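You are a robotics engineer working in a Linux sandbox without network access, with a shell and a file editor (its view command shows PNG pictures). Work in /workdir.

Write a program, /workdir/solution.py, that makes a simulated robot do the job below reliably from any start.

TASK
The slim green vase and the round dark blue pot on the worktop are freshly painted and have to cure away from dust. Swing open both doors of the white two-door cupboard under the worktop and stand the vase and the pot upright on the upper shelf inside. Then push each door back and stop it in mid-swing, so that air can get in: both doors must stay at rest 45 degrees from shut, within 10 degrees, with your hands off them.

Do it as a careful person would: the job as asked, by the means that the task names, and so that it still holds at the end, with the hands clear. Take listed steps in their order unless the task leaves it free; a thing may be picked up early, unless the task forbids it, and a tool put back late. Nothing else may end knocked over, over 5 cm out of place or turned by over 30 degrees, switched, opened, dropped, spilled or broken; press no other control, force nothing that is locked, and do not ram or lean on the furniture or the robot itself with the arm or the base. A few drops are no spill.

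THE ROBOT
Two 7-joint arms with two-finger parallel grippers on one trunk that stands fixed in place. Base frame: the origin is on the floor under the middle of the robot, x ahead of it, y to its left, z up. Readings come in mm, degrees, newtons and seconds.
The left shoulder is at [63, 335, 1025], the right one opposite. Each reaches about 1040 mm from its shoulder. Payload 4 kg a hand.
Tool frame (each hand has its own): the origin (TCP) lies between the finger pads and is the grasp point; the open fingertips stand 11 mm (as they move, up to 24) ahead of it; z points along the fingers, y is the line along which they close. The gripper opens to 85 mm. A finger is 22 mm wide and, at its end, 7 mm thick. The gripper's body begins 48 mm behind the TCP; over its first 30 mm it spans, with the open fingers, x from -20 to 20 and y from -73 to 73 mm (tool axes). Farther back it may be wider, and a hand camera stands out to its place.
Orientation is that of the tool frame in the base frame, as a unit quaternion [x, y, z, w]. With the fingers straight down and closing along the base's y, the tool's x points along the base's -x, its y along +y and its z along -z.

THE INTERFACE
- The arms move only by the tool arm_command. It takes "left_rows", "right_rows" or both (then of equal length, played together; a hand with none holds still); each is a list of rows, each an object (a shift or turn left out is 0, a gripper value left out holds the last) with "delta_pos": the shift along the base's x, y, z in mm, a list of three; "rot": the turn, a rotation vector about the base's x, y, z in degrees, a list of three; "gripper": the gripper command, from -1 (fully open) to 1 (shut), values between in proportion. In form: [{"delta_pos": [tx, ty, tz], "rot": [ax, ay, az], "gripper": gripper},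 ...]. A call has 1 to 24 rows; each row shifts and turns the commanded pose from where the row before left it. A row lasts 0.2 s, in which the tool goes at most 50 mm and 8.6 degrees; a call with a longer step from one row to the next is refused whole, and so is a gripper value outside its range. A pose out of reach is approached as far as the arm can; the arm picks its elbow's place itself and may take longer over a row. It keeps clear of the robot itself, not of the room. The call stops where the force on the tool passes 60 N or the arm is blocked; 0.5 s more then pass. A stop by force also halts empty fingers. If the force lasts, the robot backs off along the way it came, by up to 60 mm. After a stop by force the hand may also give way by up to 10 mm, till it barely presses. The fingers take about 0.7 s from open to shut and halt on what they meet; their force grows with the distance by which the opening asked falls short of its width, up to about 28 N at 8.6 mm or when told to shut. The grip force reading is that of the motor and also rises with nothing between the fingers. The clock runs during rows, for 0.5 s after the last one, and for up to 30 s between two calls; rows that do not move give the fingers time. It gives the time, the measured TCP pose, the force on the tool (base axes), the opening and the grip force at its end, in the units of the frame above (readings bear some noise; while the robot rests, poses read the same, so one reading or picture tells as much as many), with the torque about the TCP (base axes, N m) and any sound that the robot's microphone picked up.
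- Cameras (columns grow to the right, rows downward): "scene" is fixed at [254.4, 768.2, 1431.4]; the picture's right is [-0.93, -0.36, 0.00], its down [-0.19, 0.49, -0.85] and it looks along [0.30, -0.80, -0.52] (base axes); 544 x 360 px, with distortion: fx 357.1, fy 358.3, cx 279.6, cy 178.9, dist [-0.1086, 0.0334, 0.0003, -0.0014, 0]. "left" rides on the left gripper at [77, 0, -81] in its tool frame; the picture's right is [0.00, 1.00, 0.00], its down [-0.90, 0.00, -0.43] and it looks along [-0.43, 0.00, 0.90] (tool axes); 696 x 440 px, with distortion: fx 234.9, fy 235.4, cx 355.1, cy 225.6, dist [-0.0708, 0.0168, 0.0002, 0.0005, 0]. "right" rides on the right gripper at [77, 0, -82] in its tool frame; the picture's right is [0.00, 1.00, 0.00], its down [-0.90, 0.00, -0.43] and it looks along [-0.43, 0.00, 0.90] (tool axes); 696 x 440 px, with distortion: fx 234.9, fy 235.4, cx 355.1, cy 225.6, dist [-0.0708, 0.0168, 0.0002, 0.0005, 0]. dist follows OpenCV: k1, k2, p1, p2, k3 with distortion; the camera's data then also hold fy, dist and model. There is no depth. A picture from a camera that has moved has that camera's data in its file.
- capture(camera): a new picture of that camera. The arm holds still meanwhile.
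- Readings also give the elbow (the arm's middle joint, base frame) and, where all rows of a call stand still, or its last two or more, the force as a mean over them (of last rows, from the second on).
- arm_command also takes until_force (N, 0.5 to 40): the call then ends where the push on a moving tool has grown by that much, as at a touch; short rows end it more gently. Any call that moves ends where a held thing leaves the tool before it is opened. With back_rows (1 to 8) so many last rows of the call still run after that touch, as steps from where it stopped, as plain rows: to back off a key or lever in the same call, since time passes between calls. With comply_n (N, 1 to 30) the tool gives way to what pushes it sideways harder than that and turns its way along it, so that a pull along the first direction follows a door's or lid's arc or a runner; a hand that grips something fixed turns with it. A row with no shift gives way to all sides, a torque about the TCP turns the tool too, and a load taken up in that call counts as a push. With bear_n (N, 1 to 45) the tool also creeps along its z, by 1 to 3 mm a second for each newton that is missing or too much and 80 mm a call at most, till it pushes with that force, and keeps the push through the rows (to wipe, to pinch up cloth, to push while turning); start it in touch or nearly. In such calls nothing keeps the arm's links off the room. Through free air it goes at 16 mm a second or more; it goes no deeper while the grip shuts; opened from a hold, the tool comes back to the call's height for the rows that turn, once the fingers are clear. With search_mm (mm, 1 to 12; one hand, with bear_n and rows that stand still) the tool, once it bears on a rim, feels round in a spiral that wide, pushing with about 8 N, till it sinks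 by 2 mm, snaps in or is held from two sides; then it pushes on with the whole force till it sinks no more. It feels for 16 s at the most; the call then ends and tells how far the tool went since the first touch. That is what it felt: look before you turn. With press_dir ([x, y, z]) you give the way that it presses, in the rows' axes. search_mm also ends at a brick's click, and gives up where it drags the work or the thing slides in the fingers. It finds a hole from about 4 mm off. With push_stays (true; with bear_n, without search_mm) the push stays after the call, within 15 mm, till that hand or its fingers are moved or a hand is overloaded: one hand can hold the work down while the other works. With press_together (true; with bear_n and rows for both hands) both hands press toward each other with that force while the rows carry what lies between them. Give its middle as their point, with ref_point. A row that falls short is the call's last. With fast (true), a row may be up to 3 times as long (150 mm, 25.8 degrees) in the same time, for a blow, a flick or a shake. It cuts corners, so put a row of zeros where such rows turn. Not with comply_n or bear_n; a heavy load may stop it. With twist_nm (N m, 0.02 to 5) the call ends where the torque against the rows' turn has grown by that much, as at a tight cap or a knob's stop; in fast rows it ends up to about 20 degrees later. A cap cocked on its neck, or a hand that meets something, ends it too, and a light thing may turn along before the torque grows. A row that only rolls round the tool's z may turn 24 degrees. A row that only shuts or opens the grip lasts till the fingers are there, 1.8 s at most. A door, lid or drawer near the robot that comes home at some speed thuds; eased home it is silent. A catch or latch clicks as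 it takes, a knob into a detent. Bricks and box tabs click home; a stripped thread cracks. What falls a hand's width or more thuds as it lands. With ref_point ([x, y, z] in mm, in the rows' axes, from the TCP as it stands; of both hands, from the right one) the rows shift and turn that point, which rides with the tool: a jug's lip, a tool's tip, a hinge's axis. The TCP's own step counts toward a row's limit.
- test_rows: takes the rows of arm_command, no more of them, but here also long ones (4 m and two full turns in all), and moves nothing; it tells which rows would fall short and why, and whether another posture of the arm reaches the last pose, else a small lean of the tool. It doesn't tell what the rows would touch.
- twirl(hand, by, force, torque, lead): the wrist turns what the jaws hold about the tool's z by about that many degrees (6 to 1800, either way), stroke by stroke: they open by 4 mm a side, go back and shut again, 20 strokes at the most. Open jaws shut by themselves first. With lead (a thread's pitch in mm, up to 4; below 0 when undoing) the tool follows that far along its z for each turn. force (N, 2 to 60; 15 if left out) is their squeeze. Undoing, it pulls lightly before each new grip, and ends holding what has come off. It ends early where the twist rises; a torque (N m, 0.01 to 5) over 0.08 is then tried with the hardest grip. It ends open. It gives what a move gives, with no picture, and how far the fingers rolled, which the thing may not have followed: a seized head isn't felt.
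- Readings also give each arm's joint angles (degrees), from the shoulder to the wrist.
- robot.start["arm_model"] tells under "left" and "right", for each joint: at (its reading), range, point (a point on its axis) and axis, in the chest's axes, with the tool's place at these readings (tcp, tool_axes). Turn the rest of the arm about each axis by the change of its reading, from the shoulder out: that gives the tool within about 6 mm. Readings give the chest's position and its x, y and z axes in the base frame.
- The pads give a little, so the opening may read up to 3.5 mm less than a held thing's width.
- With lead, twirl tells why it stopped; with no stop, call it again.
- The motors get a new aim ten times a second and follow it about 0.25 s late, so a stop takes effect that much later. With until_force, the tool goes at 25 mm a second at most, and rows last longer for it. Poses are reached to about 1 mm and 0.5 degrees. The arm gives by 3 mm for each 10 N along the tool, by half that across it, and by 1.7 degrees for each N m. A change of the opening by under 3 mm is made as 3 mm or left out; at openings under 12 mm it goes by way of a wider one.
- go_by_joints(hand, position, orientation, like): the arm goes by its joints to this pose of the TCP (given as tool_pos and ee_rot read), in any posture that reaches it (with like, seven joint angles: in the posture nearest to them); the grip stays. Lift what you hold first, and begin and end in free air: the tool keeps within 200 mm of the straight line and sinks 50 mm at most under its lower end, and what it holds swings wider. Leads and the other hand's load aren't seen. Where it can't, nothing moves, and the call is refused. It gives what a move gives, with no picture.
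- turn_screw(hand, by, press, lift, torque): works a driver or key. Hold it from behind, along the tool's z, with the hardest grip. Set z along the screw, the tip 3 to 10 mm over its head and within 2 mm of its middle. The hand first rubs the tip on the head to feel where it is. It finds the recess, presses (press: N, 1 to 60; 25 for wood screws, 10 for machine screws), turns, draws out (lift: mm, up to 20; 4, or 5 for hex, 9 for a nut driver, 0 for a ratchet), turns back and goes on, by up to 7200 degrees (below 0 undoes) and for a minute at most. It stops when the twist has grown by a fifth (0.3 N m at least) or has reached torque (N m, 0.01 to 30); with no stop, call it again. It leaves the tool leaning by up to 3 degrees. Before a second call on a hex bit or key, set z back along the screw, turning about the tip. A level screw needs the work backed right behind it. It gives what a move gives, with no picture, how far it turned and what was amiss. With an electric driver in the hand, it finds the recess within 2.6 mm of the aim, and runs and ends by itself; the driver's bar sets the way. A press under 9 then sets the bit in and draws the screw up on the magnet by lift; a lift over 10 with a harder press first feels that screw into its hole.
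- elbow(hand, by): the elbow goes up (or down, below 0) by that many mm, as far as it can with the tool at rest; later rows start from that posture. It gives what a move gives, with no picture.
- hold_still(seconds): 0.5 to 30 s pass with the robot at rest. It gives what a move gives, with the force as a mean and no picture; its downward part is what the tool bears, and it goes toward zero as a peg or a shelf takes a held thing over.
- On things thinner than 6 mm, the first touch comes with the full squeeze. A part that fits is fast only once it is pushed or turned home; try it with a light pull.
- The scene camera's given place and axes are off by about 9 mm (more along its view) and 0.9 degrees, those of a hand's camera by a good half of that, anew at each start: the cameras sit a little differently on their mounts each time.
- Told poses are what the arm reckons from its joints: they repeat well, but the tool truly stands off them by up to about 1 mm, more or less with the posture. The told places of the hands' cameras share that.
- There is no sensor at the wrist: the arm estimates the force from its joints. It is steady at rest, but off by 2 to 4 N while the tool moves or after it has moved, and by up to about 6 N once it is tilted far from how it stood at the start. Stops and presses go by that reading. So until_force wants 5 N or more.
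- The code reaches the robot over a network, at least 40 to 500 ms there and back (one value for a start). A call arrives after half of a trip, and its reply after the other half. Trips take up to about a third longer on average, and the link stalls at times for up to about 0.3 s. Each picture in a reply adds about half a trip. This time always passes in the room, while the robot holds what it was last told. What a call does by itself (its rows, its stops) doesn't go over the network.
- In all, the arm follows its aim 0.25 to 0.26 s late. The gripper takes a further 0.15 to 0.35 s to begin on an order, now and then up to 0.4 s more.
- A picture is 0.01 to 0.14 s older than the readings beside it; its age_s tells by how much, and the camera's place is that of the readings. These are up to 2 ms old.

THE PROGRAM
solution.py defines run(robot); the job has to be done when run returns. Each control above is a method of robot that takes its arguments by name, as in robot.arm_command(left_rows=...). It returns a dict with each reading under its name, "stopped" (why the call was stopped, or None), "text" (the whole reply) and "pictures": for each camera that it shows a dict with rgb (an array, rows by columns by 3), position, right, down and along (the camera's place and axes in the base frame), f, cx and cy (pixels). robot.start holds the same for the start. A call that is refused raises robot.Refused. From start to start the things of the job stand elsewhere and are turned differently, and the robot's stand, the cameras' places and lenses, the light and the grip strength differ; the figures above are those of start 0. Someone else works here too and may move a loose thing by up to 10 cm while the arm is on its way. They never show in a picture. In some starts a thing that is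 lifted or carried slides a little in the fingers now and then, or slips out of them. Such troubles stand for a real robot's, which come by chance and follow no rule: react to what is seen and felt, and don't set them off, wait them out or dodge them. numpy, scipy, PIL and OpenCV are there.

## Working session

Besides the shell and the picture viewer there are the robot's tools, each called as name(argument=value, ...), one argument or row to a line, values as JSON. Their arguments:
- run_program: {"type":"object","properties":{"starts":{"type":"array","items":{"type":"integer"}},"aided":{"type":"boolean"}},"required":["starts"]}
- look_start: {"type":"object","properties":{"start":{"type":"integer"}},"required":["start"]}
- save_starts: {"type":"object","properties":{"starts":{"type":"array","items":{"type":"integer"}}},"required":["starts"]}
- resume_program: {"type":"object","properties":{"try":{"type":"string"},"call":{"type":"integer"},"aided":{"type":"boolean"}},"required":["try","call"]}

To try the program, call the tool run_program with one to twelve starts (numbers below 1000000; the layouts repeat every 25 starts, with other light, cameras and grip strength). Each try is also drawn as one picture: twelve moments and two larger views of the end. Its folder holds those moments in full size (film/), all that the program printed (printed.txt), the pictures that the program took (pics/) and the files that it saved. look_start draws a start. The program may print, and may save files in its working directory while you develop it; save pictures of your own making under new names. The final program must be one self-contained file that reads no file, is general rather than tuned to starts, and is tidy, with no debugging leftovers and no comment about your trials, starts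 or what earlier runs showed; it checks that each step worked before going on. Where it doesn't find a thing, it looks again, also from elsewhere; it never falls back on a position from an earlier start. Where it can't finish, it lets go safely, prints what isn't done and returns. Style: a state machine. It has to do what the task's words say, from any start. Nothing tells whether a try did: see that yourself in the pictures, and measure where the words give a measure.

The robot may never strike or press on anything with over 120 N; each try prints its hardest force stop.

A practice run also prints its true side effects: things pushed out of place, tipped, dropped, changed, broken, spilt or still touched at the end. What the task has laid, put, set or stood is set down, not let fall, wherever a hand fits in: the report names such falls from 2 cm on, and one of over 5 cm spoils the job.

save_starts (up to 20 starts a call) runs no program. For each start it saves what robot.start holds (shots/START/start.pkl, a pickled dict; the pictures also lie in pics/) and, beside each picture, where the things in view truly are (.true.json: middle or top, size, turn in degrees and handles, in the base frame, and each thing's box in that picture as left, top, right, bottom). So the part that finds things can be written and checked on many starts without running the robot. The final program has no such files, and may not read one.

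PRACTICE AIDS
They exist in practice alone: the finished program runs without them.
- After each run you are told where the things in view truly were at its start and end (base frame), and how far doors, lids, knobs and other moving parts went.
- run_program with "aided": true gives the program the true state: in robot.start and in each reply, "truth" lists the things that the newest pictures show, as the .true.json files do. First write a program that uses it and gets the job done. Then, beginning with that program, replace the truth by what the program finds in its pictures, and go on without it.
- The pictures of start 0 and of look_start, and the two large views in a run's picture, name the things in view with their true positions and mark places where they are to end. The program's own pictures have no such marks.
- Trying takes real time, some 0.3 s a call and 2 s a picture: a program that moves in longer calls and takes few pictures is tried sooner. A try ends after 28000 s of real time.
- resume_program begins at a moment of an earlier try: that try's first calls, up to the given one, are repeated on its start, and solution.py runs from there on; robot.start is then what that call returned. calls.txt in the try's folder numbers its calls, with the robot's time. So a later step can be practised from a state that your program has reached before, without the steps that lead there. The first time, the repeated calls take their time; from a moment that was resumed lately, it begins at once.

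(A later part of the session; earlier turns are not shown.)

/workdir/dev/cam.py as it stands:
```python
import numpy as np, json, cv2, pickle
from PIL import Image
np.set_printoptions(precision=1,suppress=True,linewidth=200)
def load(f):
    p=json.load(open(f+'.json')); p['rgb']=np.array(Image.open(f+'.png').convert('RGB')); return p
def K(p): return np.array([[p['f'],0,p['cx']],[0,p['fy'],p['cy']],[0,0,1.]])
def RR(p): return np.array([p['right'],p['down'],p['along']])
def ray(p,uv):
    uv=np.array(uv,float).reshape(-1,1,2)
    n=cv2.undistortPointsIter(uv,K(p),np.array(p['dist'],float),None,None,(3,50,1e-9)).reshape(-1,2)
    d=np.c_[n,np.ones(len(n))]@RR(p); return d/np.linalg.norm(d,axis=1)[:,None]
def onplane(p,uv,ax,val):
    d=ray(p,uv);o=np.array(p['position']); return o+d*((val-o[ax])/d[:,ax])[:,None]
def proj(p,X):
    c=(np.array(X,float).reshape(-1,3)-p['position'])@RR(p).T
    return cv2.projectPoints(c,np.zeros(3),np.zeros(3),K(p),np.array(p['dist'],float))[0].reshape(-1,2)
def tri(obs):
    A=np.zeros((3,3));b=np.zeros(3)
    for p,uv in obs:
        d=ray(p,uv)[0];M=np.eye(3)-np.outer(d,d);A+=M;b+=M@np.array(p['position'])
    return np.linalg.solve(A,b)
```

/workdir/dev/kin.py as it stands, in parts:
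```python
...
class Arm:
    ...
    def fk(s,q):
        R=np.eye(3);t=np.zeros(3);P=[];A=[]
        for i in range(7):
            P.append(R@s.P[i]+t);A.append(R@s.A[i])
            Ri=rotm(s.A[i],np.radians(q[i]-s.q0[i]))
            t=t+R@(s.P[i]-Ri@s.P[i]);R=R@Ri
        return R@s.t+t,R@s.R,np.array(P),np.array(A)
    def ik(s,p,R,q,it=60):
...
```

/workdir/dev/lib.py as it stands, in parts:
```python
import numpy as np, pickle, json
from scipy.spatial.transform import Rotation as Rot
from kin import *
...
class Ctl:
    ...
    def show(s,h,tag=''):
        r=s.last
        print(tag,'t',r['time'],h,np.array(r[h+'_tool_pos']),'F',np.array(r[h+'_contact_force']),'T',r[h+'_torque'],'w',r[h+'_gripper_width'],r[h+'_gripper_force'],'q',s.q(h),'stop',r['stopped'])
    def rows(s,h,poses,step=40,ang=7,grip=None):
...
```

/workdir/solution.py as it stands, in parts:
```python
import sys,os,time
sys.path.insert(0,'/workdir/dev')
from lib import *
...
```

```bash
mkdir -p /workdir/src; cd /workdir
cat > src/10_head.py <<'E'
"""Put the vase and the pot on the upper shelf of the cupboard and leave both doors at 45 degrees.

The job is a state machine (class Job). Cameras give the place of the cupboard, its doors and
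the things; a model of the arms and the room chooses grips and routes that keep clear of
everything else. Lengths are in mm and angles in degrees. A tool pose is the row
[x, y, z, yaw, pitch]: the fingers head along yaw, dip by pitch and close along a level line.
"""
from dataclasses import dataclass, field

import cv2
import numpy as np
from scipy.optimize import least_squares, minimize
from scipy.spatial.transform import Rotation

HANDS = ("left", "right")
SIDE = {"left": 1, "right": -1}

# The furniture, in the cupboard's frame: the origin is on the floor under the seam between the
# door faces, u points into the cupboard, v to the left and z up.
HINGE_V = 449.0
DOOR_WIDTH, DOOR_THICK, DOOR_BOTTOM, DOOR_TOP = 447.0, 18.0, 152.0, 828.0
HANDLE_ALONG, HANDLE_OUT, HANDLE_Z = 402.5, 38.0, 710.0
TOP_FRONT, TOP_END, TOP_UNDER, TOP_Z = -28.0, 451.0, 832.0, 870.0
SHELF_FRONT, SHELF_Z, CEILING_Z, INNER_V = 35.0, 500.0, 805.0, 431.0
BACK_WALL, SIDE_WALL = 570.0, -870.0
PLATE = ([-110, -455, 700], [170, 455, 740])

AJAR, WIDE_OPEN, AIRING = 32.0, 96.0, 45.0
FULL_OPENING = 85.0


@dataclass(frozen=True)
class Kind:
    """A round thing's outline and the way that it is held."""
    name: str
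    levels: tuple       # heights above its foot
    radii: tuple        # its radius at these heights
    grip_height: float
    grip_aside: float   # from its axis to the TCP, along the closing line
    grip_short: float   # how far the TCP stays behind the gripped spot
    pitches: tuple
    opening: float
    held_width: tuple

    @property
    def height(self):
        return self.levels[-1]

    @property
    def radius(self):
        return max(self.radii)


VASE = Kind("vase", (0, 45, 52, 94, 125, 134, 151), (24.5, 32, 32.3, 24.5, 19, 18, 21.5),
            grip_height=130, grip_aside=0, grip_short=6, pitches=(22, 38), opening=85, held_width=(28, 52))
POT = Kind("pot", (0, 5, 15, 33, 73, 100), (46, 53, 61.5, 64, 61.5, 59.5),
           grip_height=90, grip_aside=58, grip_short=0, pitches=(39, 45), opening=40, held_width=(3, 18))


class Setback(Exception):
    """A step did not work."""


def heading(yaw):
    yaw = np.radians(yaw)
    return np.stack([np.cos(yaw), np.sin(yaw)], -1)


def turned(xy, yaw):
    c, s = np.cos(np.radians(yaw)), np.sin(np.radians(yaw))
    return np.stack([c * xy[..., 0] - s * xy[..., 1], s * xy[..., 0] + c * xy[..., 1]], -1)


def columns(*values):
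    return np.stack(np.broadcast_arrays(*values), -1).astype(float)


def tool_axes(pose):
    """Rotation matrices of tool poses; the camera is on top."""
    yaw, pitch = np.radians(pose[..., 3]), np.radians(pose[..., 4])
    z = columns(np.cos(yaw) * np.cos(pitch), np.sin(yaw) * np.cos(pitch), -np.sin(pitch))
    y = columns(np.sin(yaw), -np.cos(yaw), 0)
    return np.stack([np.cross(y, z), y, z], -1)


def shifted(pose, back=0.0, up=0.0):
    """The pose drawn back along the fingers and raised."""
    pose = np.array(pose, float)
    pose[..., :3] -= np.asarray(back)[..., None] * tool_axes(pose)[..., 2]
    pose[..., 2] += up
    return pose


def between(start, end, steps):
    """Poses (candidates, steps, 5) on the line from start, left out, to end."""
    share = np.linspace(0, 1, steps + 1)[1:, None]
    return start[:, None] + share * (end - start)[:, None]


@dataclass
class Cupboard:
    """Where the cupboard stands in the base frame."""
    x: float
    y: float
    yaw: float

    def to_base(self, points):
        points = np.array(points, float)
        points[..., :2] = turned(points[..., :2], self.yaw) + [self.x, self.y]
        return points

    def from_base(self, points):
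        points = np.array(points, float)
        points[..., :2] = turned(points[..., :2] - [self.x, self.y], -self.yaw)
        return points

    def door_yaw(self, door, angle):
        """The heading that meets a door's outer face squarely."""
        return self.yaw - SIDE[door] * angle

    def door_point(self, door, angle, along, inward, z):
        """A point given by its distance from the hinge and its depth behind the outer face."""
        side, a = SIDE[door], np.radians(angle)
        u = inward * np.cos(a) - along * np.sin(a)
        v = side * (HINGE_V - along * np.cos(a) - inward * np.sin(a))
        return self.to_base(columns(u, v, z))


E
cat > src/20_model.py <<'E'
# ---------------------------------------------------------------- the arms and the room

class Arm:
    """Kinematics of one arm, for many postures at once."""

    def __init__(self, start, hand):
        model = start["arm_model"][hand]
        chest_axes, chest = np.array(start["chest axes"]), np.array(start["chest position"])
        self.at, self.range = np.array(model["at"]), np.array(model["range"])
        self.points = np.array(model["point"]) @ chest_axes + chest
        axes = np.array(model["axis"]) @ chest_axes
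        self.axes = axes / np.linalg.norm(axes, axis=1, keepdims=True)
        self.cross = np.array([np.cross(np.eye(3), axis) for axis in self.axes])
        self.tcp = np.array(model["tcp"]) @ chest_axes + chest
        self.tool = Rotation.from_matrix(chest_axes.T @ np.array(model["tool_axes"]).T).as_matrix()

    def forward(self, q):
        """TCPs, tool axes, joint points and joint axes."""
        turn = np.radians(q - self.at)[..., None, None]
        steps = np.eye(3) + np.sin(turn) * self.cross + (1 - np.cos(turn)) * (self.cross @ self.cross)
        rot, shift = np.tile(np.eye(3), (len(q), 1, 1)), np.zeros((len(q), 3))
        points, axes = np.empty((2, len(q), 7, 3))
        for i in range(7):
            points[:, i], axes[:, i] = rot @ self.points[i] + shift, rot @ self.axes[i]
            rot = rot @ steps[:, i]
            shift = points[:, i] - rot @ self.points[i]
        return rot @ self.tcp + shift, rot @ self.tool, points, axes

    def inverse(self, pose, q, rounds):
        """Moves postures to poses by the least joint motion, as the robot does. Tells which got there."""
        goal = tool_axes(pose)
        for i in range(rounds + 1):
            tcp, rot, points, axes = self.forward(q)
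            twist = Rotation.from_matrix(goal @ rot.transpose(0, 2, 1)).as_rotvec()
            error = np.concatenate([pose[:, :3] - tcp, 300 * twist], 1)
            if i == rounds:
                return q, np.linalg.norm(error, axis=1) < 2
            jacobian = np.concatenate([np.cross(axes, tcp[:, None] - points), 300 * axes], 2)
            gram = jacobian.transpose(0, 2, 1) @ jacobian + 100 * np.eye(6)
            step = np.degrees(jacobian @ np.linalg.solve(gram, error[..., None]))[..., 0]
            step *= np.minimum(1, 25 / (np.abs(step).max(1, keepdims=True) + 1e-9))
            q = np.clip(q + step, self.range[:, 0], self.range[:, 1])

    def slack(self, q):
        return np.minimum(q - self.range[:, 0], self.range[:, 1] - q).min(1)

    def body(self, q, opening, load=None):
        """The arm, the hand and what it holds as balls: {part: (centres, radii)}."""
        tcp, rot, points, axes = self.forward(q)
        shoulder, elbow, wrist = points[:, 1], points[:, 3], points[:, 5]
        upper = [(shoulder + t * (elbow - shoulder), 52) for t in (0.3, 0.47, 0.64, 0.82)]
        upper += [(elbow + s * 30 * axes[:, 3], 52) for s in (-1, 1)]
        lower = [(elbow + t * (wrist - elbow), 46) for t in (0.22, 0.42, 0.62, 0.81)]
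        lower += [(wrist + s * 24 * axes[:, 5], 42) for s in (-1, 1)]
        parts = {name: (np.stack([c for c, _ in balls], 1), np.array([r for _, r in balls], float))
                 for name, balls in (("upper", upper), ("lower", lower))}
        half = opening / 2
        hand = [(0, 0, z, 45) for z in (-265, -225, -185, -150, -112)]
        hand += [(-42, 0, -105, 24), (58, -26, -150, 22), (58, 26, -150, 22), (84, 0, -92, 24), (0, 0, -70, 24)]
        hand += [(0, s * (43 + half / 4), -68, 21) for s in (-1, 1)]
        fingers = [(0, s * (half + y), z, r) for s in (-1, 1) for y, z, r in ((18, -32, 17), (5, -6, 12), (3, 12, 12))]
        for name, balls in (("hand", np.array(hand)), ("fingers", np.array(fingers))):
            parts[name] = (tcp[:, None] + balls[:, :3] @ rot.transpose(0, 2, 1), balls[:, 3])
        if load is not None:
            kind, offset = load
            balls = thing_balls(kind)
            parts["load"] = ((tcp + rot @ offset)[:, None] + balls[:, :3], balls[:, 3])
        return parts


def thing_balls(kind):
    """A standing thing as balls [x, y, z, radius] over its foot."""
    if kind.radius < 40:
        heights = np.linspace(kind.radii[0], kind.height - 18, 5)
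        return columns(0, 0, heights, np.interp(heights, kind.levels, kind.radii) + 2)
    ring = (kind.radius - 21) * heading(np.arange(0, 360, 36))
    return np.vstack([columns(*ring.T, z, 22) for z in (22, kind.height - 20)])


def box_distance(points, low, high):
    beyond = np.maximum(np.asarray(low, float) - points, points - np.asarray(high, float))
    outside = np.maximum(beyond, 0)
    return np.sqrt(np.einsum("...i,...i", outside, outside)) + np.minimum(beyond.max(-1), 0)


def column_distance(points, foot, radius, height):
    aside = np.hypot(points[..., 0] - foot[0], points[..., 1] - foot[1]) - radius
    above = np.abs(points[..., 2] - foot[2] - height / 2) - height / 2
    return np.hypot(np.maximum(aside, 0), np.maximum(above, 0)) + np.minimum(np.maximum(aside, above), 0)


@dataclass
class Leg:
    """A stretch of a tool's way, for many candidates at once, and what holds along it."""
    name: str
    poses: np.ndarray = None
    opening: float = FULL_OPENING
    load: tuple = None           # a kind and the place of its foot in the tool's frame
    door: tuple = None           # the door that moves along and its angle at each pose
    touch: dict = field(default_factory=dict)   # solid: the parts that may meet it
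    over_worktop: bool = False


class Room:
    """What is known of the surroundings, and how much room a posture leaves."""

    WANTED = {"upper": 70.0, "lower": 60.0, "hand": 32.0, "fingers": 20.0, "load": 18.0}
    FAR = 4000
    FURNITURE = {
        "worktop": ([TOP_FRONT, -TOP_END, TOP_UNDER], [FAR, FAR, TOP_Z]),
        "ceiling": ([DOOR_THICK, -HINGE_V, CEILING_Z], [FAR, HINGE_V, TOP_Z - 1]),
        "shelf": ([SHELF_FRONT, -HINGE_V, 0], [FAR, HINGE_V, SHELF_Z]),
        "left side": ([0, INNER_V, 0], [FAR, FAR, TOP_UNDER]),
        "drawer knobs": ([-30, HINGE_V + 100, 0], [FAR, FAR, TOP_UNDER]),
        "right side": ([0, -HINGE_V, 0], [FAR, -INNER_V, TOP_UNDER]),
    }
    ABOVE_WORKTOP = ([TOP_FRONT - 12, -TOP_END, TOP_Z], [FAR, FAR, TOP_Z + 190])
    STAND = {"plate": PLATE, "column": ([-80, -80, 0], [80, 80, 700]), "mast": ([-150, -45, 740], [-25, 45, 1400]),
             "mast head": ([-170, -100, 1400], [20, 100, 1750])}

    def __init__(self, arms):
        self.arms = arms
        self.cupboard = None
        self.doors = {door: 0.0 for door in HANDS}
        self.things = {}        # kind: its foot
        self.clutter = None     # a function from points to their distance from other things on the worktop
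        self.postures = {}

    def distances(self, hand, points, leg, step):
        """Yields each solid's name and the points' distances from it."""
        local = self.cupboard.from_base(points)
        for name, (low, high) in self.FURNITURE.items():
            yield name, box_distance(local, low, high)
        yield "walls", np.minimum(BACK_WALL - local[..., 0], local[..., 1] - SIDE_WALL)
        if not leg.over_worktop:
            yield "clutter", box_distance(local, *self.ABOVE_WORKTOP)
        elif self.clutter is not None:
            yield "clutter", self.clutter(local)
        for door, side in SIDE.items():
            angle = leg.door[1][step] if leg.door and leg.door[0] == door else self.doors[door]
            flat = turned(columns(local[..., 0], HINGE_V - side * local[..., 1]), -angle)
            on_door = columns(flat[..., 0], flat[..., 1], local[..., 2])
            yield door + " door", box_distance(on_door, [0, 0, DOOR_BOTTOM], [DOOR_THICK, DOOR_WIDTH, DOOR_TOP])
            yield door + " handle", box_distance(on_door, [-HANDLE_OUT - 6, HANDLE_ALONG - 6, HANDLE_Z - 75],
                                                 [0, HANDLE_ALONG + 6, HANDLE_Z + 75])
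        for kind, foot in self.things.items():
            yield kind.name, column_distance(points, foot, kind.radius, kind.height)
        for name, (low, high) in self.STAND.items():
            yield name, box_distance(points, low, high)
        for owner, arm in self.arms.items():
            foot = [*arm.points[0, :2], PLATE[1][2]]
            yield "own base" if owner == hand else "other base", column_distance(points, foot, 62, 340)

    def margin(self, hand, q, leg, step=0):
        """Per posture: 1 with all the room that is wanted, 0 at a touch or at a joint's end."""
        arm = self.arms[hand]
        parts = arm.body(q, leg.opening, leg.load)
        points = np.concatenate([c for c, _ in parts.values()], 1)
        radii = np.concatenate([r for _, r in parts.values()])
        names = np.concatenate([[name] * len(r) for name, (_, r) in parts.items()])
        nearest = np.full(points.shape[:2], np.inf)
        for solid, distance in self.distances(hand, points, leg, step):
            exempt = ("upper",) if solid == "own base" else leg.touch.get(solid, ())
            distance[:, np.isin(names, exempt)] = np.inf
            np.minimum(nearest, distance, out=nearest)
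        other = HANDS[hand == "left"]
        other_body = self.arms[other].body(self.postures[other][None], FULL_OPENING)
        centres = np.concatenate([other_body[part][0][0] for part in ("upper", "lower", "hand")])
        sizes = np.concatenate([other_body[part][1] for part in ("upper", "lower", "hand")]) + 25
        squares = (points ** 2).sum(-1)[..., None] + (centres ** 2).sum(-1) - 2 * points @ centres.T
        np.minimum(nearest, (np.sqrt(np.maximum(squares, 0)) - sizes).min(-1), out=nearest)
        ahead = ~np.isin(names, ("upper", "lower"))
        for centre in parts["upper"][0].transpose(1, 0, 2)[:4]:
            nearest[:, ahead] = np.minimum(nearest[:, ahead],
                                           np.linalg.norm(points[:, ahead] - centre[:, None], axis=-1) - 65)
        wanted = np.array([self.WANTED[name] for name in names])
        return np.minimum(((nearest - radii) / wanted).min(1), arm.slack(q) / 16)


@dataclass
class Plan:
    hand: str
    choice: dict        # the chosen value of each free parameter
    legs: dict          # name: poses (steps, 5)
    posture: np.ndarray
    margin: float
    merit: float


class Planner:
    """Tries many ways of doing a move in the room model and keeps the one with the most room."""

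    LEAST_MARGIN = 0.3
    USUAL_POSTURES = (np.array([-110, -15, -80, 40, -90, -100, -130]), np.array([110, 95, 80, 135, 90, 100, 130]))

    def __init__(self, room):
        self.room = room
        self.random = np.random.default_rng(0)

    def follow(self, hand, legs, q):
        """The least margin that each candidate has along its legs, from the posture q on."""
        arm = self.room.arms[hand]
        margin, alive = np.ones(len(q)), np.arange(len(q))
        for leg in legs:
            for step in range(leg.poses.shape[1]):
                if not len(alive):
                    break
                after, reached = arm.inverse(leg.poses[alive, step], q, 3)
                smooth = (30 - np.abs(after - q).max(1)) / 14
                here = np.minimum(self.room.margin(hand, after, leg, step), smooth)
                margin[alive] = np.minimum(margin[alive], np.where(reached, here, 0))
                keep = margin[alive] > self.LEAST_MARGIN / 2
                alive, q = alive[keep], after[keep]
        return margin

    def search(self, hand, way, bounds, from_here=False, count=500, rounds=4):
        """way(**parameters) gives legs and a cost. The arm's posture at the first pose is free unless from_here."""
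        arm, now = self.room.arms[hand], self.room.postures[hand]
        low, high = np.array(list(bounds.values()), float).T
        values, seeds = np.empty((0, len(low))), np.empty((0, 7))
        for turn in range(rounds):
            fresh = count if turn == 0 else count // 5
            parents = self.random.integers(len(values), size=count - fresh) if turn else np.arange(0)
            spread = 0.16 * 0.7 ** turn
            bred = values[parents] + spread * (high - low) * self.random.normal(size=(len(parents), len(low)))
            values = np.vstack([values, bred.clip(low, high), self.random.uniform(low, high, (fresh, len(low)))])
            seeds = np.vstack([seeds, seeds[parents] + 80 * spread * self.random.normal(size=(len(parents), 7)),
                               self.random.uniform(*self.USUAL_POSTURES, (fresh, 7))])
            legs, cost = way(**dict(zip(bounds, values.T)))
            if from_here:
                seeds = np.tile(now, (len(values), 1))
            else:
                seeds, _ = arm.inverse(legs[0].poses[:, 0], seeds, 16)
            margin = self.follow(hand, legs, seeds)
            merit = margin - cost - np.abs(seeds - now).mean(1) / 800 - (margin < self.LEAST_MARGIN)
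            best = np.argsort(-merit)[:20]
            values, seeds = values[best], seeds[best]
        top = best[0]
        return Plan(hand, dict(zip(bounds, values[0])), {leg.name: leg.poses[top] for leg in legs},
                    seeds[0], margin[top], merit[top])

    def best(self, what, options, good=0.6, **settings):
        """The best plan among options (hand, way, bounds); the search ends at a plan with a good margin."""
        found = []
        for count in (400, 1500):
            for hand, way, bounds in options:
                found.append(self.search(hand, way, bounds, count=count, **settings))
                plan = max(found, key=lambda p: p.merit)
                if plan.merit >= good:
                    return plan
            if plan.margin >= 1.5 * self.LEAST_MARGIN:
                break
        if plan.margin < self.LEAST_MARGIN:
            raise Setback(f"there is no clear way to {what}")
        return plan

    def stretch_margin(self, hand, starts, ends, leg):
        """The least margin on straight stretches through joint space."""
        steps = int(np.abs(ends - starts).max() / 4) + 2
        margin, alive = np.full(len(starts), np.inf), np.arange(len(starts))
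        shares = np.linspace(0, 1, steps)
        for some in (shares[i::4] for i in range(min(4, steps))):
            if len(alive):
                q = starts[alive, None] + some[:, None] * (ends - starts)[alive, None]
                here = self.room.margin(hand, q.reshape(-1, 7), leg).reshape(len(alive), -1).min(1)
                margin[alive] = np.minimum(margin[alive], here)
                alive = alive[margin[alive] > 0]
        return margin

    def route(self, hand, goal, leg, direct=True):
        """Postures that lead from the present one to the goal on straight stretches with room to spare."""
        start, limits = self.room.postures[hand], self.room.arms[hand].range
        at_ends = self.room.margin(hand, np.array([start, goal]), leg).min()
        need = min(0.9, 0.85 * at_ends)
        if direct and self.stretch_margin(hand, start[None], goal[None], leg)[0] >= need:
            return [goal]
        trees = [[[start]], [[goal]]]
        for turn in range(8):
            tips = [np.array([branch[-1] for branch in tree]) for tree in trees]
            a, b = (tip[self.random.integers(len(tip), size=300)] for tip in tips)
            spread = self.random.uniform(8, 45, (300, 1))
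            vias = a + self.random.uniform(0, 1, (300, 1)) * (b - a) + spread * self.random.normal(size=(300, 7))
            vias = vias.clip(limits[:, 0] + 16, limits[:, 1] - 16)
            vias = vias[self.room.margin(hand, vias, leg) >= max(need, 0.9)][:70]
            if not len(vias):
                continue
            parents = [np.abs(vias[:, None] - tip).max(-1).argmin(1) for tip in tips]
            joined = [self.stretch_margin(hand, tip[parent], vias, leg) >= need for tip, parent in zip(tips, parents)]
            routes = [trees[0][parents[0][i]] + [vias[i]] + trees[1][parents[1][i]][::-1]
                      for i in np.flatnonzero(joined[0] & joined[1])]
            if routes:
                return min(routes, key=lambda r: np.linalg.norm(np.diff(r, axis=0), axis=1).sum())[1:]
            for tree, parent, free in zip(trees, parents, joined):
                tree += [tree[parent[i]] + [vias[i]] for i in np.flatnonzero(free)]
            need = max(0.9 * need, min(need, self.LEAST_MARGIN))
        raise Setback(f"the {hand} arm has no clear route")


E
cat > src/30_ways.py <<'E'
# ---------------------------------------------------------------- ways of doing each move

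HANDLE_OPENING, FORK_OPENING, FORK_DEPTH = 44.0, 27.0, 14.0
LOW_LIFT, SHELF_LIFT = 30.0, 26.0
GRIPPER = ("hand", "fingers")


def looking_way(target, distance):
    """Points the hand's camera at a target, so that the target shows above the fingers."""
    def way(yaw, dip, reach):
        sight = columns(*(heading(yaw) * np.cos(np.radians(dip))[:, None]).T, -np.sin(np.radians(dip)))
        pose = columns(*(target - reach[:, None] * sight).T, yaw, dip - 15)
        pose[:, :3] -= tool_axes(pose) @ [77.0, 0.0, -81.0]
        return [Leg("look", pose[:, None])], np.abs(reach - distance) / 500
    return way


def handle_way(cupboard, door, start):
    """Takes a door's handle, pulls the door ajar and draws back."""
    def way(slant, pitch, twist):
        angles = np.linspace(start, AJAR, 9)
        bar = cupboard.door_point(door, angles, HANDLE_ALONG, -HANDLE_OUT, HANDLE_Z)
        yaw = cupboard.door_yaw(door, angles) + slant[:, None] + twist[:, None] * np.linspace(0, 1, 9)
        arc = shifted(columns(*bar.T, yaw, pitch[:, None]), back=5)
        ready = shifted(arc[:, 0], back=125)
        touch = {door + " door": ("fingers",), door + " handle": GRIPPER}
        legs = [Leg("ready", ready[:, None]),
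                Leg("reach", between(ready, arc[:, 0], 4), HANDLE_OPENING, touch=touch),
                Leg("pull", arc[:, 1:], 12, door=(door, angles[1:]), touch=touch),
                Leg("leave", between(arc[:, -1], shifted(arc[:, -1], back=70, up=15), 3), HANDLE_OPENING,
                    door=(door, [AJAR] * 3), touch=touch)]
        return legs, np.abs(slant) / 250 + np.abs(twist) / 120 + np.abs(pitch - 22) / 200
    return way


def fork_way(cupboard, door, start, end, facing):
    """Sets the open fingers astride a door's top edge, pushes the door round and lifts off."""
    def way(along_first, along_last, pitch_first, pitch_last):
        steps = int(abs(end - start) / 5) + 2
        share = np.linspace(0, 1, steps)
        angles = start + share * (end - start)
        along = along_first[:, None] + share * (along_last - along_first)[:, None]
        pitch = pitch_first[:, None] + share * (pitch_last - pitch_first)[:, None]
        edge = cupboard.door_point(door, angles, along, DOOR_THICK / 2, DOOR_TOP - FORK_DEPTH)
        arc = columns(*np.moveaxis(edge, -1, 0), cupboard.door_yaw(door, angles) + 90 * facing, pitch)
        ready = shifted(arc[:, 0], up=110)
        touch = {door + " door": ("fingers",)}
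        legs = [Leg("ready", ready[:, None]),
                Leg("reach", between(ready, arc[:, 0], 3), touch=touch),
                Leg("push", arc[:, 1:], FORK_OPENING, door=(door, angles[1:]), touch=touch),
                Leg("leave", between(arc[:, -1], shifted(arc[:, -1], up=110), 3), door=(door, [end] * 3), touch=touch)]
        slide = np.abs(along_last - along_first) / 400 + np.abs(pitch_last - pitch_first) / 200
        return legs, slide + (800 - along_first - along_last) / 1500
    return way


def grip_offset(kind, aside, pitch):
    """A gripped thing's foot in the tool's frame."""
    pitch = np.radians(pitch)
    return np.array([-kind.grip_height * np.cos(pitch), aside * kind.grip_aside,
                     kind.grip_short + kind.grip_height * np.sin(pitch)])


def grip_pose(kind, foot, aside, yaw, pitch):
    """The tool's pose that grips a thing standing at foot, with its axis to the given side of the tool."""
    pose = columns(foot[..., 0], foot[..., 1], foot[..., 2] + kind.grip_height, yaw, pitch)
    pose[..., :3] -= aside * kind.grip_aside * tool_axes(pose)[..., 1]
    return shifted(pose, back=kind.grip_short)


def clear_of(kind, grip, distance):
    """The pose from which the fingers go straight to a grip, and to which they return from it."""
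    return shifted(grip, back=0.8 * distance, up=(0.35 if kind.grip_aside else 0.3) * distance)


def carry_legs(cupboard, kind, aside, grip, lift, out_u, out_share, shelf_u, shelf_v, shelf_slant):
    """From a grip on the worktop, out past its edge, down, in over the shelf and away again."""
    pitch = grip[:, 4]
    load = (kind, grip_offset(kind, aside, pitch.mean()))
    start_v = cupboard.from_base(grip[:, :3] + aside * kind.grip_aside * tool_axes(grip)[..., 1])[:, 1]
    shelf_yaw = cupboard.yaw + shelf_slant
    out_v = start_v + out_share * (shelf_v - start_v)

    def holding(u, v, z, yaw):
        return grip_pose(kind, cupboard.to_base(columns(u, v, z)), aside, yaw, pitch)

    raised = shifted(grip, up=lift)
    out = holding(out_u, out_v, TOP_Z + lift, grip[:, 3] + 0.5 * (shelf_yaw - grip[:, 3]))
    down = holding(out_u, (out_v + shelf_v) / 2, SHELF_Z + SHELF_LIFT, shelf_yaw)
    inside = holding(shelf_u, shelf_v, SHELF_Z + SHELF_LIFT, shelf_yaw)
    placed = shifted(inside, up=-SHELF_LIFT)
    free = shifted(placed, back=62, up=8)
    away = shifted(free, back=30)
    away[:, :2] -= 90 * heading(shelf_yaw)
    carrying = dict(opening=np.mean(kind.held_width), load=load, over_worktop=True)
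    own = {kind.name: GRIPPER + ("load",)}
    return [Leg("lift", between(grip, raised, 2), touch={**own, "worktop": ("load",), "clutter": ("load",)}, **carrying),
            Leg("out", between(raised, out, 10), touch=own, **carrying),
            Leg("down", between(out, down, 9), touch=own, **carrying),
            Leg("in", between(down, inside, 7), touch=own, **carrying),
            Leg("set", between(inside, placed, 1), touch={"shelf": ("load",)}, **carrying),
            Leg("free", between(placed, free, 2), kind.opening),
            Leg("away", between(free, away, 3), kind.opening)]


def carry_bounds(kind):
    return {"lift": (LOW_LIFT, 170), "out_u": (-260, TOP_FRONT - kind.radius - 35), "out_share": (0, 1.3),
            "shelf_u": (SHELF_FRONT + kind.radius + 25, SHELF_FRONT + 125),
            "shelf_v": (-290, 290), "shelf_slant": (-50, 50)}


def carry_cost(lift, shelf_u, shelf_slant, **_):
    return (lift - LOW_LIFT) / 500 + np.abs(shelf_slant) / 400 + np.abs(shelf_u - SHELF_FRONT - 100) / 300


def fetch_way(cupboard, kind, foot, aside):
    """Grips a thing on the worktop and takes it to the shelf."""
    def way(slant, pitch, **carry):
        grip = grip_pose(kind, foot, aside, cupboard.yaw + slant, pitch)
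        ready = clear_of(kind, grip, 140)
        legs = [Leg("ready", ready[:, None], over_worktop=True),
                Leg("reach", between(ready, grip, 4), kind.opening, touch={kind.name: GRIPPER}, over_worktop=True)]
        cost = carry_cost(**carry) + np.abs(slant) / 600 + np.abs(pitch - np.mean(kind.pitches)) / 150
        return legs + carry_legs(cupboard, kind, aside, grip, **carry), cost
    return way


def carry_way(cupboard, kind, aside, grip):
    """Takes a gripped thing to the shelf."""
    def way(**carry):
        return carry_legs(cupboard, kind, aside, np.tile(grip, (len(carry["lift"]), 1)), **carry), carry_cost(**carry)
    return way


E
cat > src/50_moves.py <<'E'
# ---------------------------------------------------------------- moving the real arms

class Body:
    """Sends planned moves to the robot and checks that they were made."""

    def __init__(self, robot):
        self.robot = robot
        self.arms = {hand: Arm(robot.start, hand) for hand in HANDS}
        self.room = Room(self.arms)
        self.planner = Planner(self.room)
        self.note(robot.start)

    def note(self, reply):
        self.readings = reply
        self.room.postures = {hand: np.array(reply[hand + "_joint angles"]) for hand in HANDS}
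        return reply

    def tcp(self, hand):
        return np.array(self.readings[hand + "_tool_pos"])

    def axes(self, hand):
        return Rotation.from_quat(self.readings[hand + "_ee_rot"]).as_matrix()

    def width(self, hand):
        return self.readings[hand + "_gripper_width"]

    def picture(self, camera):
        return Picture(self.robot.capture(camera=camera)["pictures"][camera], camera)

    def play(self, hand, rows, **options):
        for first in range(0, len(rows), 24):
            if self.note(self.robot.arm_command(**{hand + "_rows": rows[first:first + 24]}, **options))["stopped"]:
                break
        return self.readings["stopped"]

    def rows(self, hand, poses, pace):
        """Rows from the present pose through the given ones, easing in and out."""
        poses = np.atleast_2d(poses)
        places = np.vstack([self.tcp(hand), poses[:, :3]])
        turns = Rotation.from_matrix(np.concatenate([self.axes(hand)[None], tool_axes(poses)]))
        lengths = np.maximum(np.linalg.norm(np.diff(places, axis=0), axis=1) / pace,
                             np.degrees((turns[1:] * turns[:-1].inv()).magnitude()) / min(6.0, pace / 5))
        marks = np.concatenate([[0], np.cumsum(lengths + 1e-6)])
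        count = int(np.ceil(marks[-1])) + 2
        weights = np.minimum(1, np.minimum(np.arange(1, count + 1), np.arange(count, 0, -1)) / 2)
        times = np.concatenate([[0], np.cumsum(weights)]) / weights.sum() * marks[-1]
        times = times.clip(0, marks[-1])
        shifts = np.diff([np.interp(times, marks, values) for values in places.T], axis=1).T
        attitudes = Slerp(marks, turns)(times)
        twists = (attitudes[1:] * attitudes[:-1].inv()).as_rotvec(degrees=True)
        return [{"delta_pos": shift.tolist(), "rot": twist.tolist()} for shift, twist in zip(shifts, twists)]

    def follow(self, hand, poses, pace=30.0):
        """Leads the tool through poses, at up to pace mm a row."""
        stopped = self.play(hand, self.rows(hand, poses, pace))
        missed = np.linalg.norm(self.tcp(hand) - np.atleast_2d(poses)[-1, :3])
        if stopped or missed > 8:
            raise Setback(f"the {hand} hand ended {missed:.0f} mm from its goal ({stopped or 'no stop'})")

    def feel(self, hand, pose, force, pace=4.0):
        """Moves slowly towards a pose until it touches something. Tells whether it did."""
        return bool(self.play(hand, self.rows(hand, pose, pace), until_force=force))

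    def set_opening(self, hand, opening, **options):
        self.play(hand, [{"gripper": float(1 - 2 * opening / FULL_OPENING)}], **options)
        return self.width(hand)

    def travel(self, hand, goal, over_worktop=False):
        """Takes an empty hand to a posture, in stretches short enough to stay on the planned route."""
        arm = self.arms[hand]
        for attempt in range(4):
            leg = Leg("travel", opening=self.width(hand), over_worktop=over_worktop)
            try:
                for via in self.planner.route(hand, goal, leg, direct=attempt == 0):
                    start = self.room.postures[hand]
                    pieces = int(np.abs(via - start).max() / 45) + 1
                    for q in np.linspace(start, via, pieces + 1)[1:]:
                        tcp, axes, _, _ = arm.forward(q[None])
                        reply = self.note(self.robot.go_by_joints(
                            hand=hand, position=tcp[0].tolist(), like=q.tolist(),
                            orientation=Rotation.from_matrix(axes[0]).as_quat().tolist()))
                        if reply["stopped"]:
                            raise Setback(f"the {hand} arm was stopped: {reply['stopped']}")
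                        if np.abs(self.room.postures[hand] - q).max() > 20:
                            raise self.robot.Refused("another posture was taken")
                return
            except self.robot.Refused:
                continue
        raise Setback(f"the {hand} arm does not get to its posture")

    def park(self, hand):
        """Folds an arm up on its own side, out of the other's way."""
        arm, random = self.arms[hand], self.planner.random
        q = random.uniform([-70, -35, -15, 85, -15, 30, -20], [70, 5, 15, 120, 15, 75, 20], (400, 7))
        margin = self.room.margin(hand, q, Leg("park"))
        tcp = arm.forward(q)[0]
        merit = np.minimum(margin, 1.5) + np.minimum(SIDE[hand] * tcp[:, 1], 560) / 400 - tcp[:, 0] / 600
        self.travel(hand, q[merit.argmax()])

    def begin(self, plan, over_worktop=False):
        self.travel(plan.hand, plan.posture, over_worktop)


E
sed -i 's/from scipy.spatial.transform import Rotation$/from scipy.spatial.transform import Rotation, Slerp/' src/10_head.py
python3 - <<'E'
import sys;sys.path.insert(0,'dev')
from cam import *
s=load('shots/5/pics/000_scene');print('head',onplane(s,[(430,45),(450,32),(408,55),(424,120),(402,257)],1,0))
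d=load('runs/008_start4/pics/119_right')
# door top: right door at 99.6 deg, free end
for z in(820,830,840): print(z,onplane(d,[(1130-696,220),(1125-696,430)],2,z))
a=np.radians(99.6);print([698-447*np.sin(a),-420+447*np.cos(a)])
E
```

```text
head [[  -5.6    0.  1524.3]
 [ -56.     0.  1570.7]
 [  55.9    0.  1482.4]
 [ -27.     0.  1290.5]
 [ -45.     0.   721.4]]
820 [[ 668.  -418.1  820. ]
 [ 311.9 -477.8  820. ]]
830 [[ 664.4 -415.4  830. ]
 [ 316.4 -473.8  830. ]]
840 [[ 660.8 -412.7  840. ]
 [ 320.8 -469.7  840. ]]
[np.float64(257.25977142948426), np.float64(-494.5456297820977)]
```

```bash
cd /workdir; python3 - <<'E'
import re
s=open('src/20_model.py').read()
s=s.replace('"mast": ([-150, -45, 740], [-25, 45, 1400]),','"mast": ([-120, -40, 740], [-10, 40, 1430]),').replace('([-170, -100, 1400], [20, 100, 1750])','([-120, -100, 1430], [70, 100, 1650])')
open('src/20_model.py','w').write(s)
E
cat > src/40_vision.py <<'E'
class Picture:
    def __init__(self, data, camera):
        self.data, self.camera = data, camera


E
cat > src/60_job.py <<'E'
class Job:
    def __init__(self, robot):
        self.body = Body(robot)
        self.room, self.planner = self.body.room, self.body.planner
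        self.robot = robot

    def others_first(self, door):
        return (door, HANDS[door == "left"])

    def look(self, hand, target, distance, yaws, dips=(40, 70)):
        way = looking_way(np.array(target), distance)
        plan = self.planner.best("a view", [(hand, way, {"yaw": yaws, "dip": dips, "reach": (0.8 * distance, 1.25 * distance)})])
        self.body.begin(plan)
        return self.body.picture(hand)

    def widest(self, door):
        angles = np.arange(60, WIDE_OPEN + 0.1, 0.5)
        corners = [self.room.cupboard.door_point(door, angles, along, inward, 720)
                   for along, inward in ((DOOR_WIDTH, 0), (DOOR_WIDTH, DOOR_THICK), (HANDLE_ALONG, -HANDLE_OUT - 6))]
        free = np.logical_and.accumulate(box_distance(np.array(corners), *PLATE).min(0) > 10)
        return angles[max(free.sum() - 1, 0)]

    def fork(self, door, end):
        body, room = self.body, self.room
        bounds = {"along_first": (200, 420), "along_last": (200, 420), "pitch_first": (50, 112), "pitch_last": (50, 112)}
        plan = self.planner.best("push", [(hand, fork_way(room.cupboard, door, room.doors[door], end, facing), bounds)
                                          for hand in self.others_first(door) for facing in (1, -1)])
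        hand = plan.hand
        self.clear_for(hand)
        body.set_opening(hand, 85)
        body.begin(plan)
        body.picture(hand)
        body.follow(hand, plan.legs["reach"], 20)
        body.set_opening(hand, FORK_OPENING)
        body.follow(hand, plan.legs["push"], 20)
        room.doors[door] = end
        body.set_opening(hand, 85)
        body.follow(hand, plan.legs["leave"])
        body.picture(hand)
        body.park(hand)

    def clear_for(self, hand):
        pass

    def run(self):
        body, room = self.body, self.room
        room.cupboard = cup = self.robot.true_cupboard()
        for hand in HANDS:
            self.look(hand, cup.to_base([20, SIDE[hand] * 40, 840]), 560, (cup.yaw - SIDE[hand] * 20 - 25, cup.yaw - SIDE[hand] * 20 + 25), (48, 64))
            body.park(hand)
        body.picture("scene")
        for door in HANDS:
            bounds = {"slant": (-45, 45), "pitch": (8, 36), "twist": (-25, 25)}
            plan = self.planner.best("handle", [(hand, handle_way(cup, door, 0), bounds) for hand in self.others_first(door)])
            hand = plan.hand
            body.begin(plan)
            body.picture(hand)
            body.set_opening(hand, HANDLE_OPENING)
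            body.follow(hand, plan.legs["reach"], 20)
            body.picture(hand)
            body.set_opening(hand, 0, comply_n=5)
            body.follow(hand, plan.legs["pull"], 15)
            room.doors[door] = AJAR
            body.set_opening(hand, HANDLE_OPENING)
            body.follow(hand, plan.legs["leave"], 20)
            body.picture(hand)
            if hand != door:
                body.park(hand)
            self.fork(door, self.widest(door))
        for kind in (VASE, POT):
            for attempt in range(4):
                body.picture("scene")
                for k in (VASE, POT):
                    room.things[k] = self.robot.true_thing(k)
                foot = room.things[kind]
                bounds = {"slant": (-70, 70), "pitch": kind.pitches, **carry_bounds(kind)}
                options = [(hand, fetch_way(cup, kind, foot, aside), bounds)
                           for hand in (HANDS if foot[1] > 0 else HANDS[::-1])
                           for aside in ((SIDE[hand], -SIDE[hand]) if kind.grip_aside else (0,))]
                plan = self.planner.best("fetch", options)
                hand = plan.hand
                grip = plan.legs["reach"][-1]
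                aside = np.sign(tool_axes(grip)[:, 1] @ (foot - grip[:3])) if kind.grip_aside else 0
                body.set_opening(hand, kind.opening)
                body.begin(plan, True)
                moved = False
                for k in (None, 1, 3):
                    if k:
                        body.follow(hand, plan.legs["reach"][k], 15)
                    body.picture(hand)
                    if np.linalg.norm(self.robot.true_thing(kind) - foot) > 5:
                        print("MOVED", kind.name, k, foot, self.robot.true_thing(kind))
                        moved = True
                        break
                if moved:
                    body.follow(hand, plan.legs["ready"])
                    room.things[kind] = self.robot.true_thing(kind)
                    body.follow(hand, shifted(plan.legs["ready"][0], back=60, up=60))
                    body.park(hand)
                    continue
                body.set_opening(hand, 0)
                del room.things[kind]
                lost = False
                for name in ("lift", "out", "down", "in"):
                    body.follow(hand, plan.legs[name], 15 if name == "lift" else 25)
                    body.picture(hand)
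                    if not kind.held_width[0] < body.width(hand) < kind.held_width[1]:
                        print("LOST", kind.name, name)
                        lost = True
                        break
                if lost:
                    if name != "lift":
                        return
                    body.follow(hand, shifted(plan.legs["lift"][-1], back=100, up=80))
                    body.picture(hand)
                    body.park(hand)
                    continue
                body.feel(hand, shifted(plan.legs["set"][-1], up=-10), 6)
                body.picture(hand)
                body.set_opening(hand, kind.opening)
                body.follow(hand, plan.legs["free"], 15)
                body.follow(hand, plan.legs["away"])
                body.picture(hand)
                room.things[kind] = self.robot.true_thing(kind)
                body.park(hand)
                break
        for door in HANDS:
            self.fork(door, AIRING)
        self.robot.hold_still(seconds=10)
        for camera in ("left", "right", "scene"):
            body.picture(camera)


def run(robot):
    Job(robot).run()
E
cat > dev/wrap.py <<'E'


# ================= dev wrapper
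import pickle as _pk, time as _time, os as _os
np.set_printoptions(precision=1, suppress=True, linewidth=220)
_run = run
class _Robot:
    def __init__(s, r):
        s.r = r; s.start = r.start; s.Refused = r.Refused; s.truth = {}; s.n = 0; s.shots = []; s.last = r.start; s.state = ''
        s.eat(r.start)
        for cam, p in r.start.get('pictures', {}).items(): s.keep(cam, p)
    def eat(s, rep):
        for t in rep.get('truth', []) or []: s.truth[t['name']] = t
    def keep(s, cam, p):
        if 'rgb' in p:
            s.shots.append(dict(n=s.n, cam=cam, pic=dict(p), truth=dict(s.truth), state=s.state, readings={k: v for k, v in s.last.items() if k not in ('pictures', 'text', 'truth', 'arm_model')}))
    def __getattr__(s, name):
        def call(**kw):
            try:
                rep = getattr(s.r, name)(**kw)
            except s.Refused as e:
                print('  REFUSED', name, e); raise
            s.n += 1; s.eat(rep)
            if name == 'capture':
                s.keep(kw['camera'], rep['pictures'][kw['camera']])
                seen = {t['name']: t for t in rep.get('truth', []) or []}
                print(f"  {s.n} pic#{len(s.shots)-1} {kw['camera']}", *[f"{n.split()[0 if 'door' in n else -1]}:{t['now'] if 'door' in n else (t['centre'], t['tilt'])}" for n, t in seen.items() if any(w in n for w in ('door', 'vase', 'pot'))])
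            elif name != 'test_rows':
                s.last = rep
                h = kw.get('hand') or ('left' if 'left_rows' in kw else 'right')
                extra = f"dq {np.abs(np.array(rep[h+'_joint angles'])-kw['like']).max():.0f}" if 'like' in kw else ''
                snd = [l for l in rep.get('text', '').split('\n') if any(w in l for w in ('sound', 'heard', 'short', 'microphone'))]
                print(f"  {s.n} t{rep['time']:.0f} {name[:5]} {h[0]} {np.array(rep[h+'_tool_pos'])} F{np.array(rep[h+'_contact_force'])} w{rep[h+'_gripper_width']} q{np.round(rep[h+'_joint angles']).astype(int)} {extra}", ('STOP ' + rep['stopped'][:110]) if rep['stopped'] else '', *snd)
            return rep
        return call
    def true_cupboard(s):
        L = np.array(s.truth['left paint cupboard door']['pivot'][:2]); R = np.array(s.truth['right paint cupboard door']['pivot'][:2])
        return Cupboard(*(L + R) / 2, np.degrees(np.arctan2(-(L - R)[0], (L - R)[1])))
    def true_thing(s, kind):
        t = next(t for n, t in s.truth.items() if n.endswith(kind.name))
        return np.array(t['centre']) - [0, 0, kind.height / 2]
_best = Planner.best
def _b(self, what, options, **kw):
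    t = _time.process_time(); p = _best(self, what, options, **kw)
    print(f"PLAN {what} {p.hand} margin {p.margin:.2f} merit {p.merit:.2f} {_time.process_time()-t:.1f}s", {k: round(v, 1 if abs(v) < 2 else None) for k, v in ((k, float(v)) for k, v in p.choice.items())}, np.round(p.posture).astype(int))
    return p
Planner.best = _b
_route = Planner.route
def _r(self, hand, goal, leg, **kw):
    t = _time.process_time(); r = _route(self, hand, goal, leg, **kw)
    if len(r) > 1: print(f"ROUTE {hand} {len(r)} {_time.process_time()-t:.1f}s")
    return r
Planner.route = _r
def run(robot):
    r = _Robot(robot); t = _time.process_time()
    try:
        _run(r)
    finally:
        print('cpu', round(_time.process_time() - t))
        if r.shots and not _os.environ.get('FAKE'):
            for sh in r.shots: sh['pic']['rgb'] = cv2.imencode('.png', sh['pic']['rgb'])[1]
            _pk.dump(dict(shots=r.shots, arm_model=robot.start['arm_model']), open('shots.pkl', 'wb'))
E
cat > dev/build.py <<'E'
import sys,glob,py_compile
s=''.join(open(f).read() for f in sorted(glob.glob('/workdir/src/*.py')))
if 'dev' in sys.argv: s+=open('/workdir/dev/wrap.py').read()
open('/workdir/solution.py','w').write(s); compile(s,'solution.py','exec')
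E
cat > dev/fake.py <<'E'
"kinematic stand-in for the robot"
import sys,os,pickle,json,runpy,io,contextlib,traceback,copy
os.environ['FAKE']='1'
os.environ['OMP_NUM_THREADS']=os.environ['OPENBLAS_NUM_THREADS']='1'
import numpy as np
from scipy.spatial.transform import Rotation as Rot
sys.path.insert(0,'/workdir/dev')
import kin
class Refused(Exception): pass
class Fake:
    Refused=Refused
    def __init__(s,n):
        s.start=pickle.load(open(f'/workdir/shots/{n}/start.pkl','rb'))
        s.T={}
        for c in ['scene','left','right']:
            for t in json.load(open(f'/workdir/shots/{n}/pics/000_{c}.true.json'))['things']: s.T[t['name']]=t
        s.arm={h:kin.Arm(s.start,h) for h in('left','right')};s.q={h:np.array(s.start[h+'_joint angles']) for h in s.arm};s.w={h:85. for h in s.arm};s.t=0;s.held={}
        s.start['truth']=list(s.T.values())
    def rep(s):
        r=dict(stopped=None,time=s.t,text='')
        for h,a in s.arm.items():
            p,R,_,_=a.fk(s.q[h]);r[h+'_tool_pos']=p.round(1).tolist();r[h+'_ee_rot']=Rot.from_matrix(R).as_quat().tolist();r[h+'_joint angles']=s.q[h].tolist();r[h+'_gripper_width']=s.w[h];r[h+'_contact_force']=[0,0,0]
            if h in s.held:
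                n,off=s.held[h];s.T[n]=dict(s.T[n],centre=(p+R@off).round().tolist())
        r['truth']=list(s.T.values());return r
    def capture(s,camera): return dict(s.rep(),pictures={camera:{}})
    def hold_still(s,seconds): return s.rep()
    def go_by_joints(s,hand,position,orientation,like):
        q=s.arm[hand].ik(np.array(position),Rot.from_quat(orientation).as_matrix(),np.array(like)+np.random.normal(size=7)*2)
        if q is None: raise Refused('ik')
        s.t+=1+np.abs(q-s.q[hand]).max()/20;s.q[hand]=q;return s.rep()
    def arm_command(s,left_rows=None,right_rows=None,until_force=None,**kw):
        h='left' if left_rows else 'right';a=s.arm[h];p,R,_,_=a.fk(s.q[h]);s.t+=.7;stop=None
        for r in left_rows or right_rows:
            assert np.linalg.norm(r.get('delta_pos',0))<=50 and np.linalg.norm(r.get('rot',0))<=8.6
            p=p+r.get('delta_pos',0);R=Rot.from_rotvec(r.get('rot',[0,0,0]),degrees=True).as_matrix()@R;s.t+=.2
            q=a.ik(p,R,s.q[h])
            if q is None: print('FELL SHORT');break
            s.q[h]=q
            if until_force and h in s.held:
                s.rep();t=s.T[s.held[h][0]]
                if t['centre'][2]-t['size'][2]/2<501: stop='touch';break
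            if 'gripper' in r:
                s.w[h]=round(42.5*(1-r['gripper']),1);s.held.pop(h,None)
                if r['gripper']>.99:
                    s.w[h]=11.
                    for n,w in(('poured vase',41.),('marbled pot',9.)):
                        d=np.array(s.T[n]['centre'])-p
                        if np.linalg.norm(d)<85: s.held[h]=(n,R.T@d);s.w[h]=w
        return dict(s.rep(),stopped=stop)
if __name__=='__main__':
    G=runpy.run_path('/workdir/solution.py')
    for n in sys.argv[1:]:
        with open(f'/tmp/fake_{n}.txt','w') as f, contextlib.redirect_stdout(f):
            try: G['run'](Fake(int(n)))
            except Exception: traceback.print_exc(file=f)
E
python3 dev/build.py dev; time python3 dev/fake.py 4; grep -v '^  [0-9]' /tmp/fake_4.txt; grep ' t' /tmp/fake_4.txt | tail -1
```

```text
PLAN a view left margin 1.00 merit 0.95 0.2s {'yaw': -32, 'dip': 64, 'reach': 560} [-30  -5 -29  91 -27  60  39]
PLAN a view right margin 1.00 merit 0.96 0.2s {'yaw': 45, 'dip': 63, 'reach': 560} [-39   5 -41  84 -27  63  50]
PLAN handle left margin 1.00 merit 0.76 1.5s {'slant': -42, 'pitch': 21, 'twist': 0.3} [-18  73 -16 128  43 -71  27]
PLAN push left margin 0.99 merit 0.84 1.9s {'along_first': 354, 'along_last': 353, 'pitch_first': 93, 'pitch_last': 94} [  5  32 -19  88   8  62 -83]
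ROUTE left 2 0.2s
PLAN handle right margin 1.00 merit 0.76 1.5s {'slant': 38, 'pitch': 20, 'twist': 0.1} [-21  86 -39 129  25 -71  53]
PLAN push right margin 0.99 merit 0.84 1.7s {'along_first': 359, 'along_last': 351, 'pitch_first': 86, 'pitch_last': 84} [-11  52 -69  83  45  77  63]
ROUTE right 2 0.2s
PLAN fetch right margin 0.33 merit 0.12 27.3s {'slant': 0.3, 'pitch': 22, 'lift': 30, 'out_u': -156, 'out_share': 0.8, 'shelf_u': 115, 'shelf_v': 78, 'shelf_slant': 4} [  -7   36  -68  115  116   70 -119]
ROUTE right 2 0.2s
PLAN fetch right margin 0.46 merit 0.27 12.9s {'slant': -11, 'pitch': 39, 'lift': 30, 'out_u': -172, 'out_share': 0.1, 'shelf_u': 124, 'shelf_v': -92, 'shelf_slant': -4} [  41   34  -10   75 -119  -57   92]
ROUTE right 2 0.2s
PLAN push left margin 1.00 merit 0.89 2.2s {'along_first': 346, 'along_last': 349, 'pitch_first': 93, 'pitch_last': 91} [-62  21 -42 112  18  56  16]
PLAN push right margin 1.00 merit 0.85 1.7s {'along_first': 340, 'along_last': 341, 'pitch_first': 89, 'pitch_last': 89} [-76  44 -89 117  47  72 154]
cpu 53
  157 t282 hold_ r [ 126.3 -596.7  990. ] F[0 0 0] w85.0 q[-68   1   5 117   4  64  12]  
real	0m53.499s
user	0m51.728s
sys	0m1.585s
```

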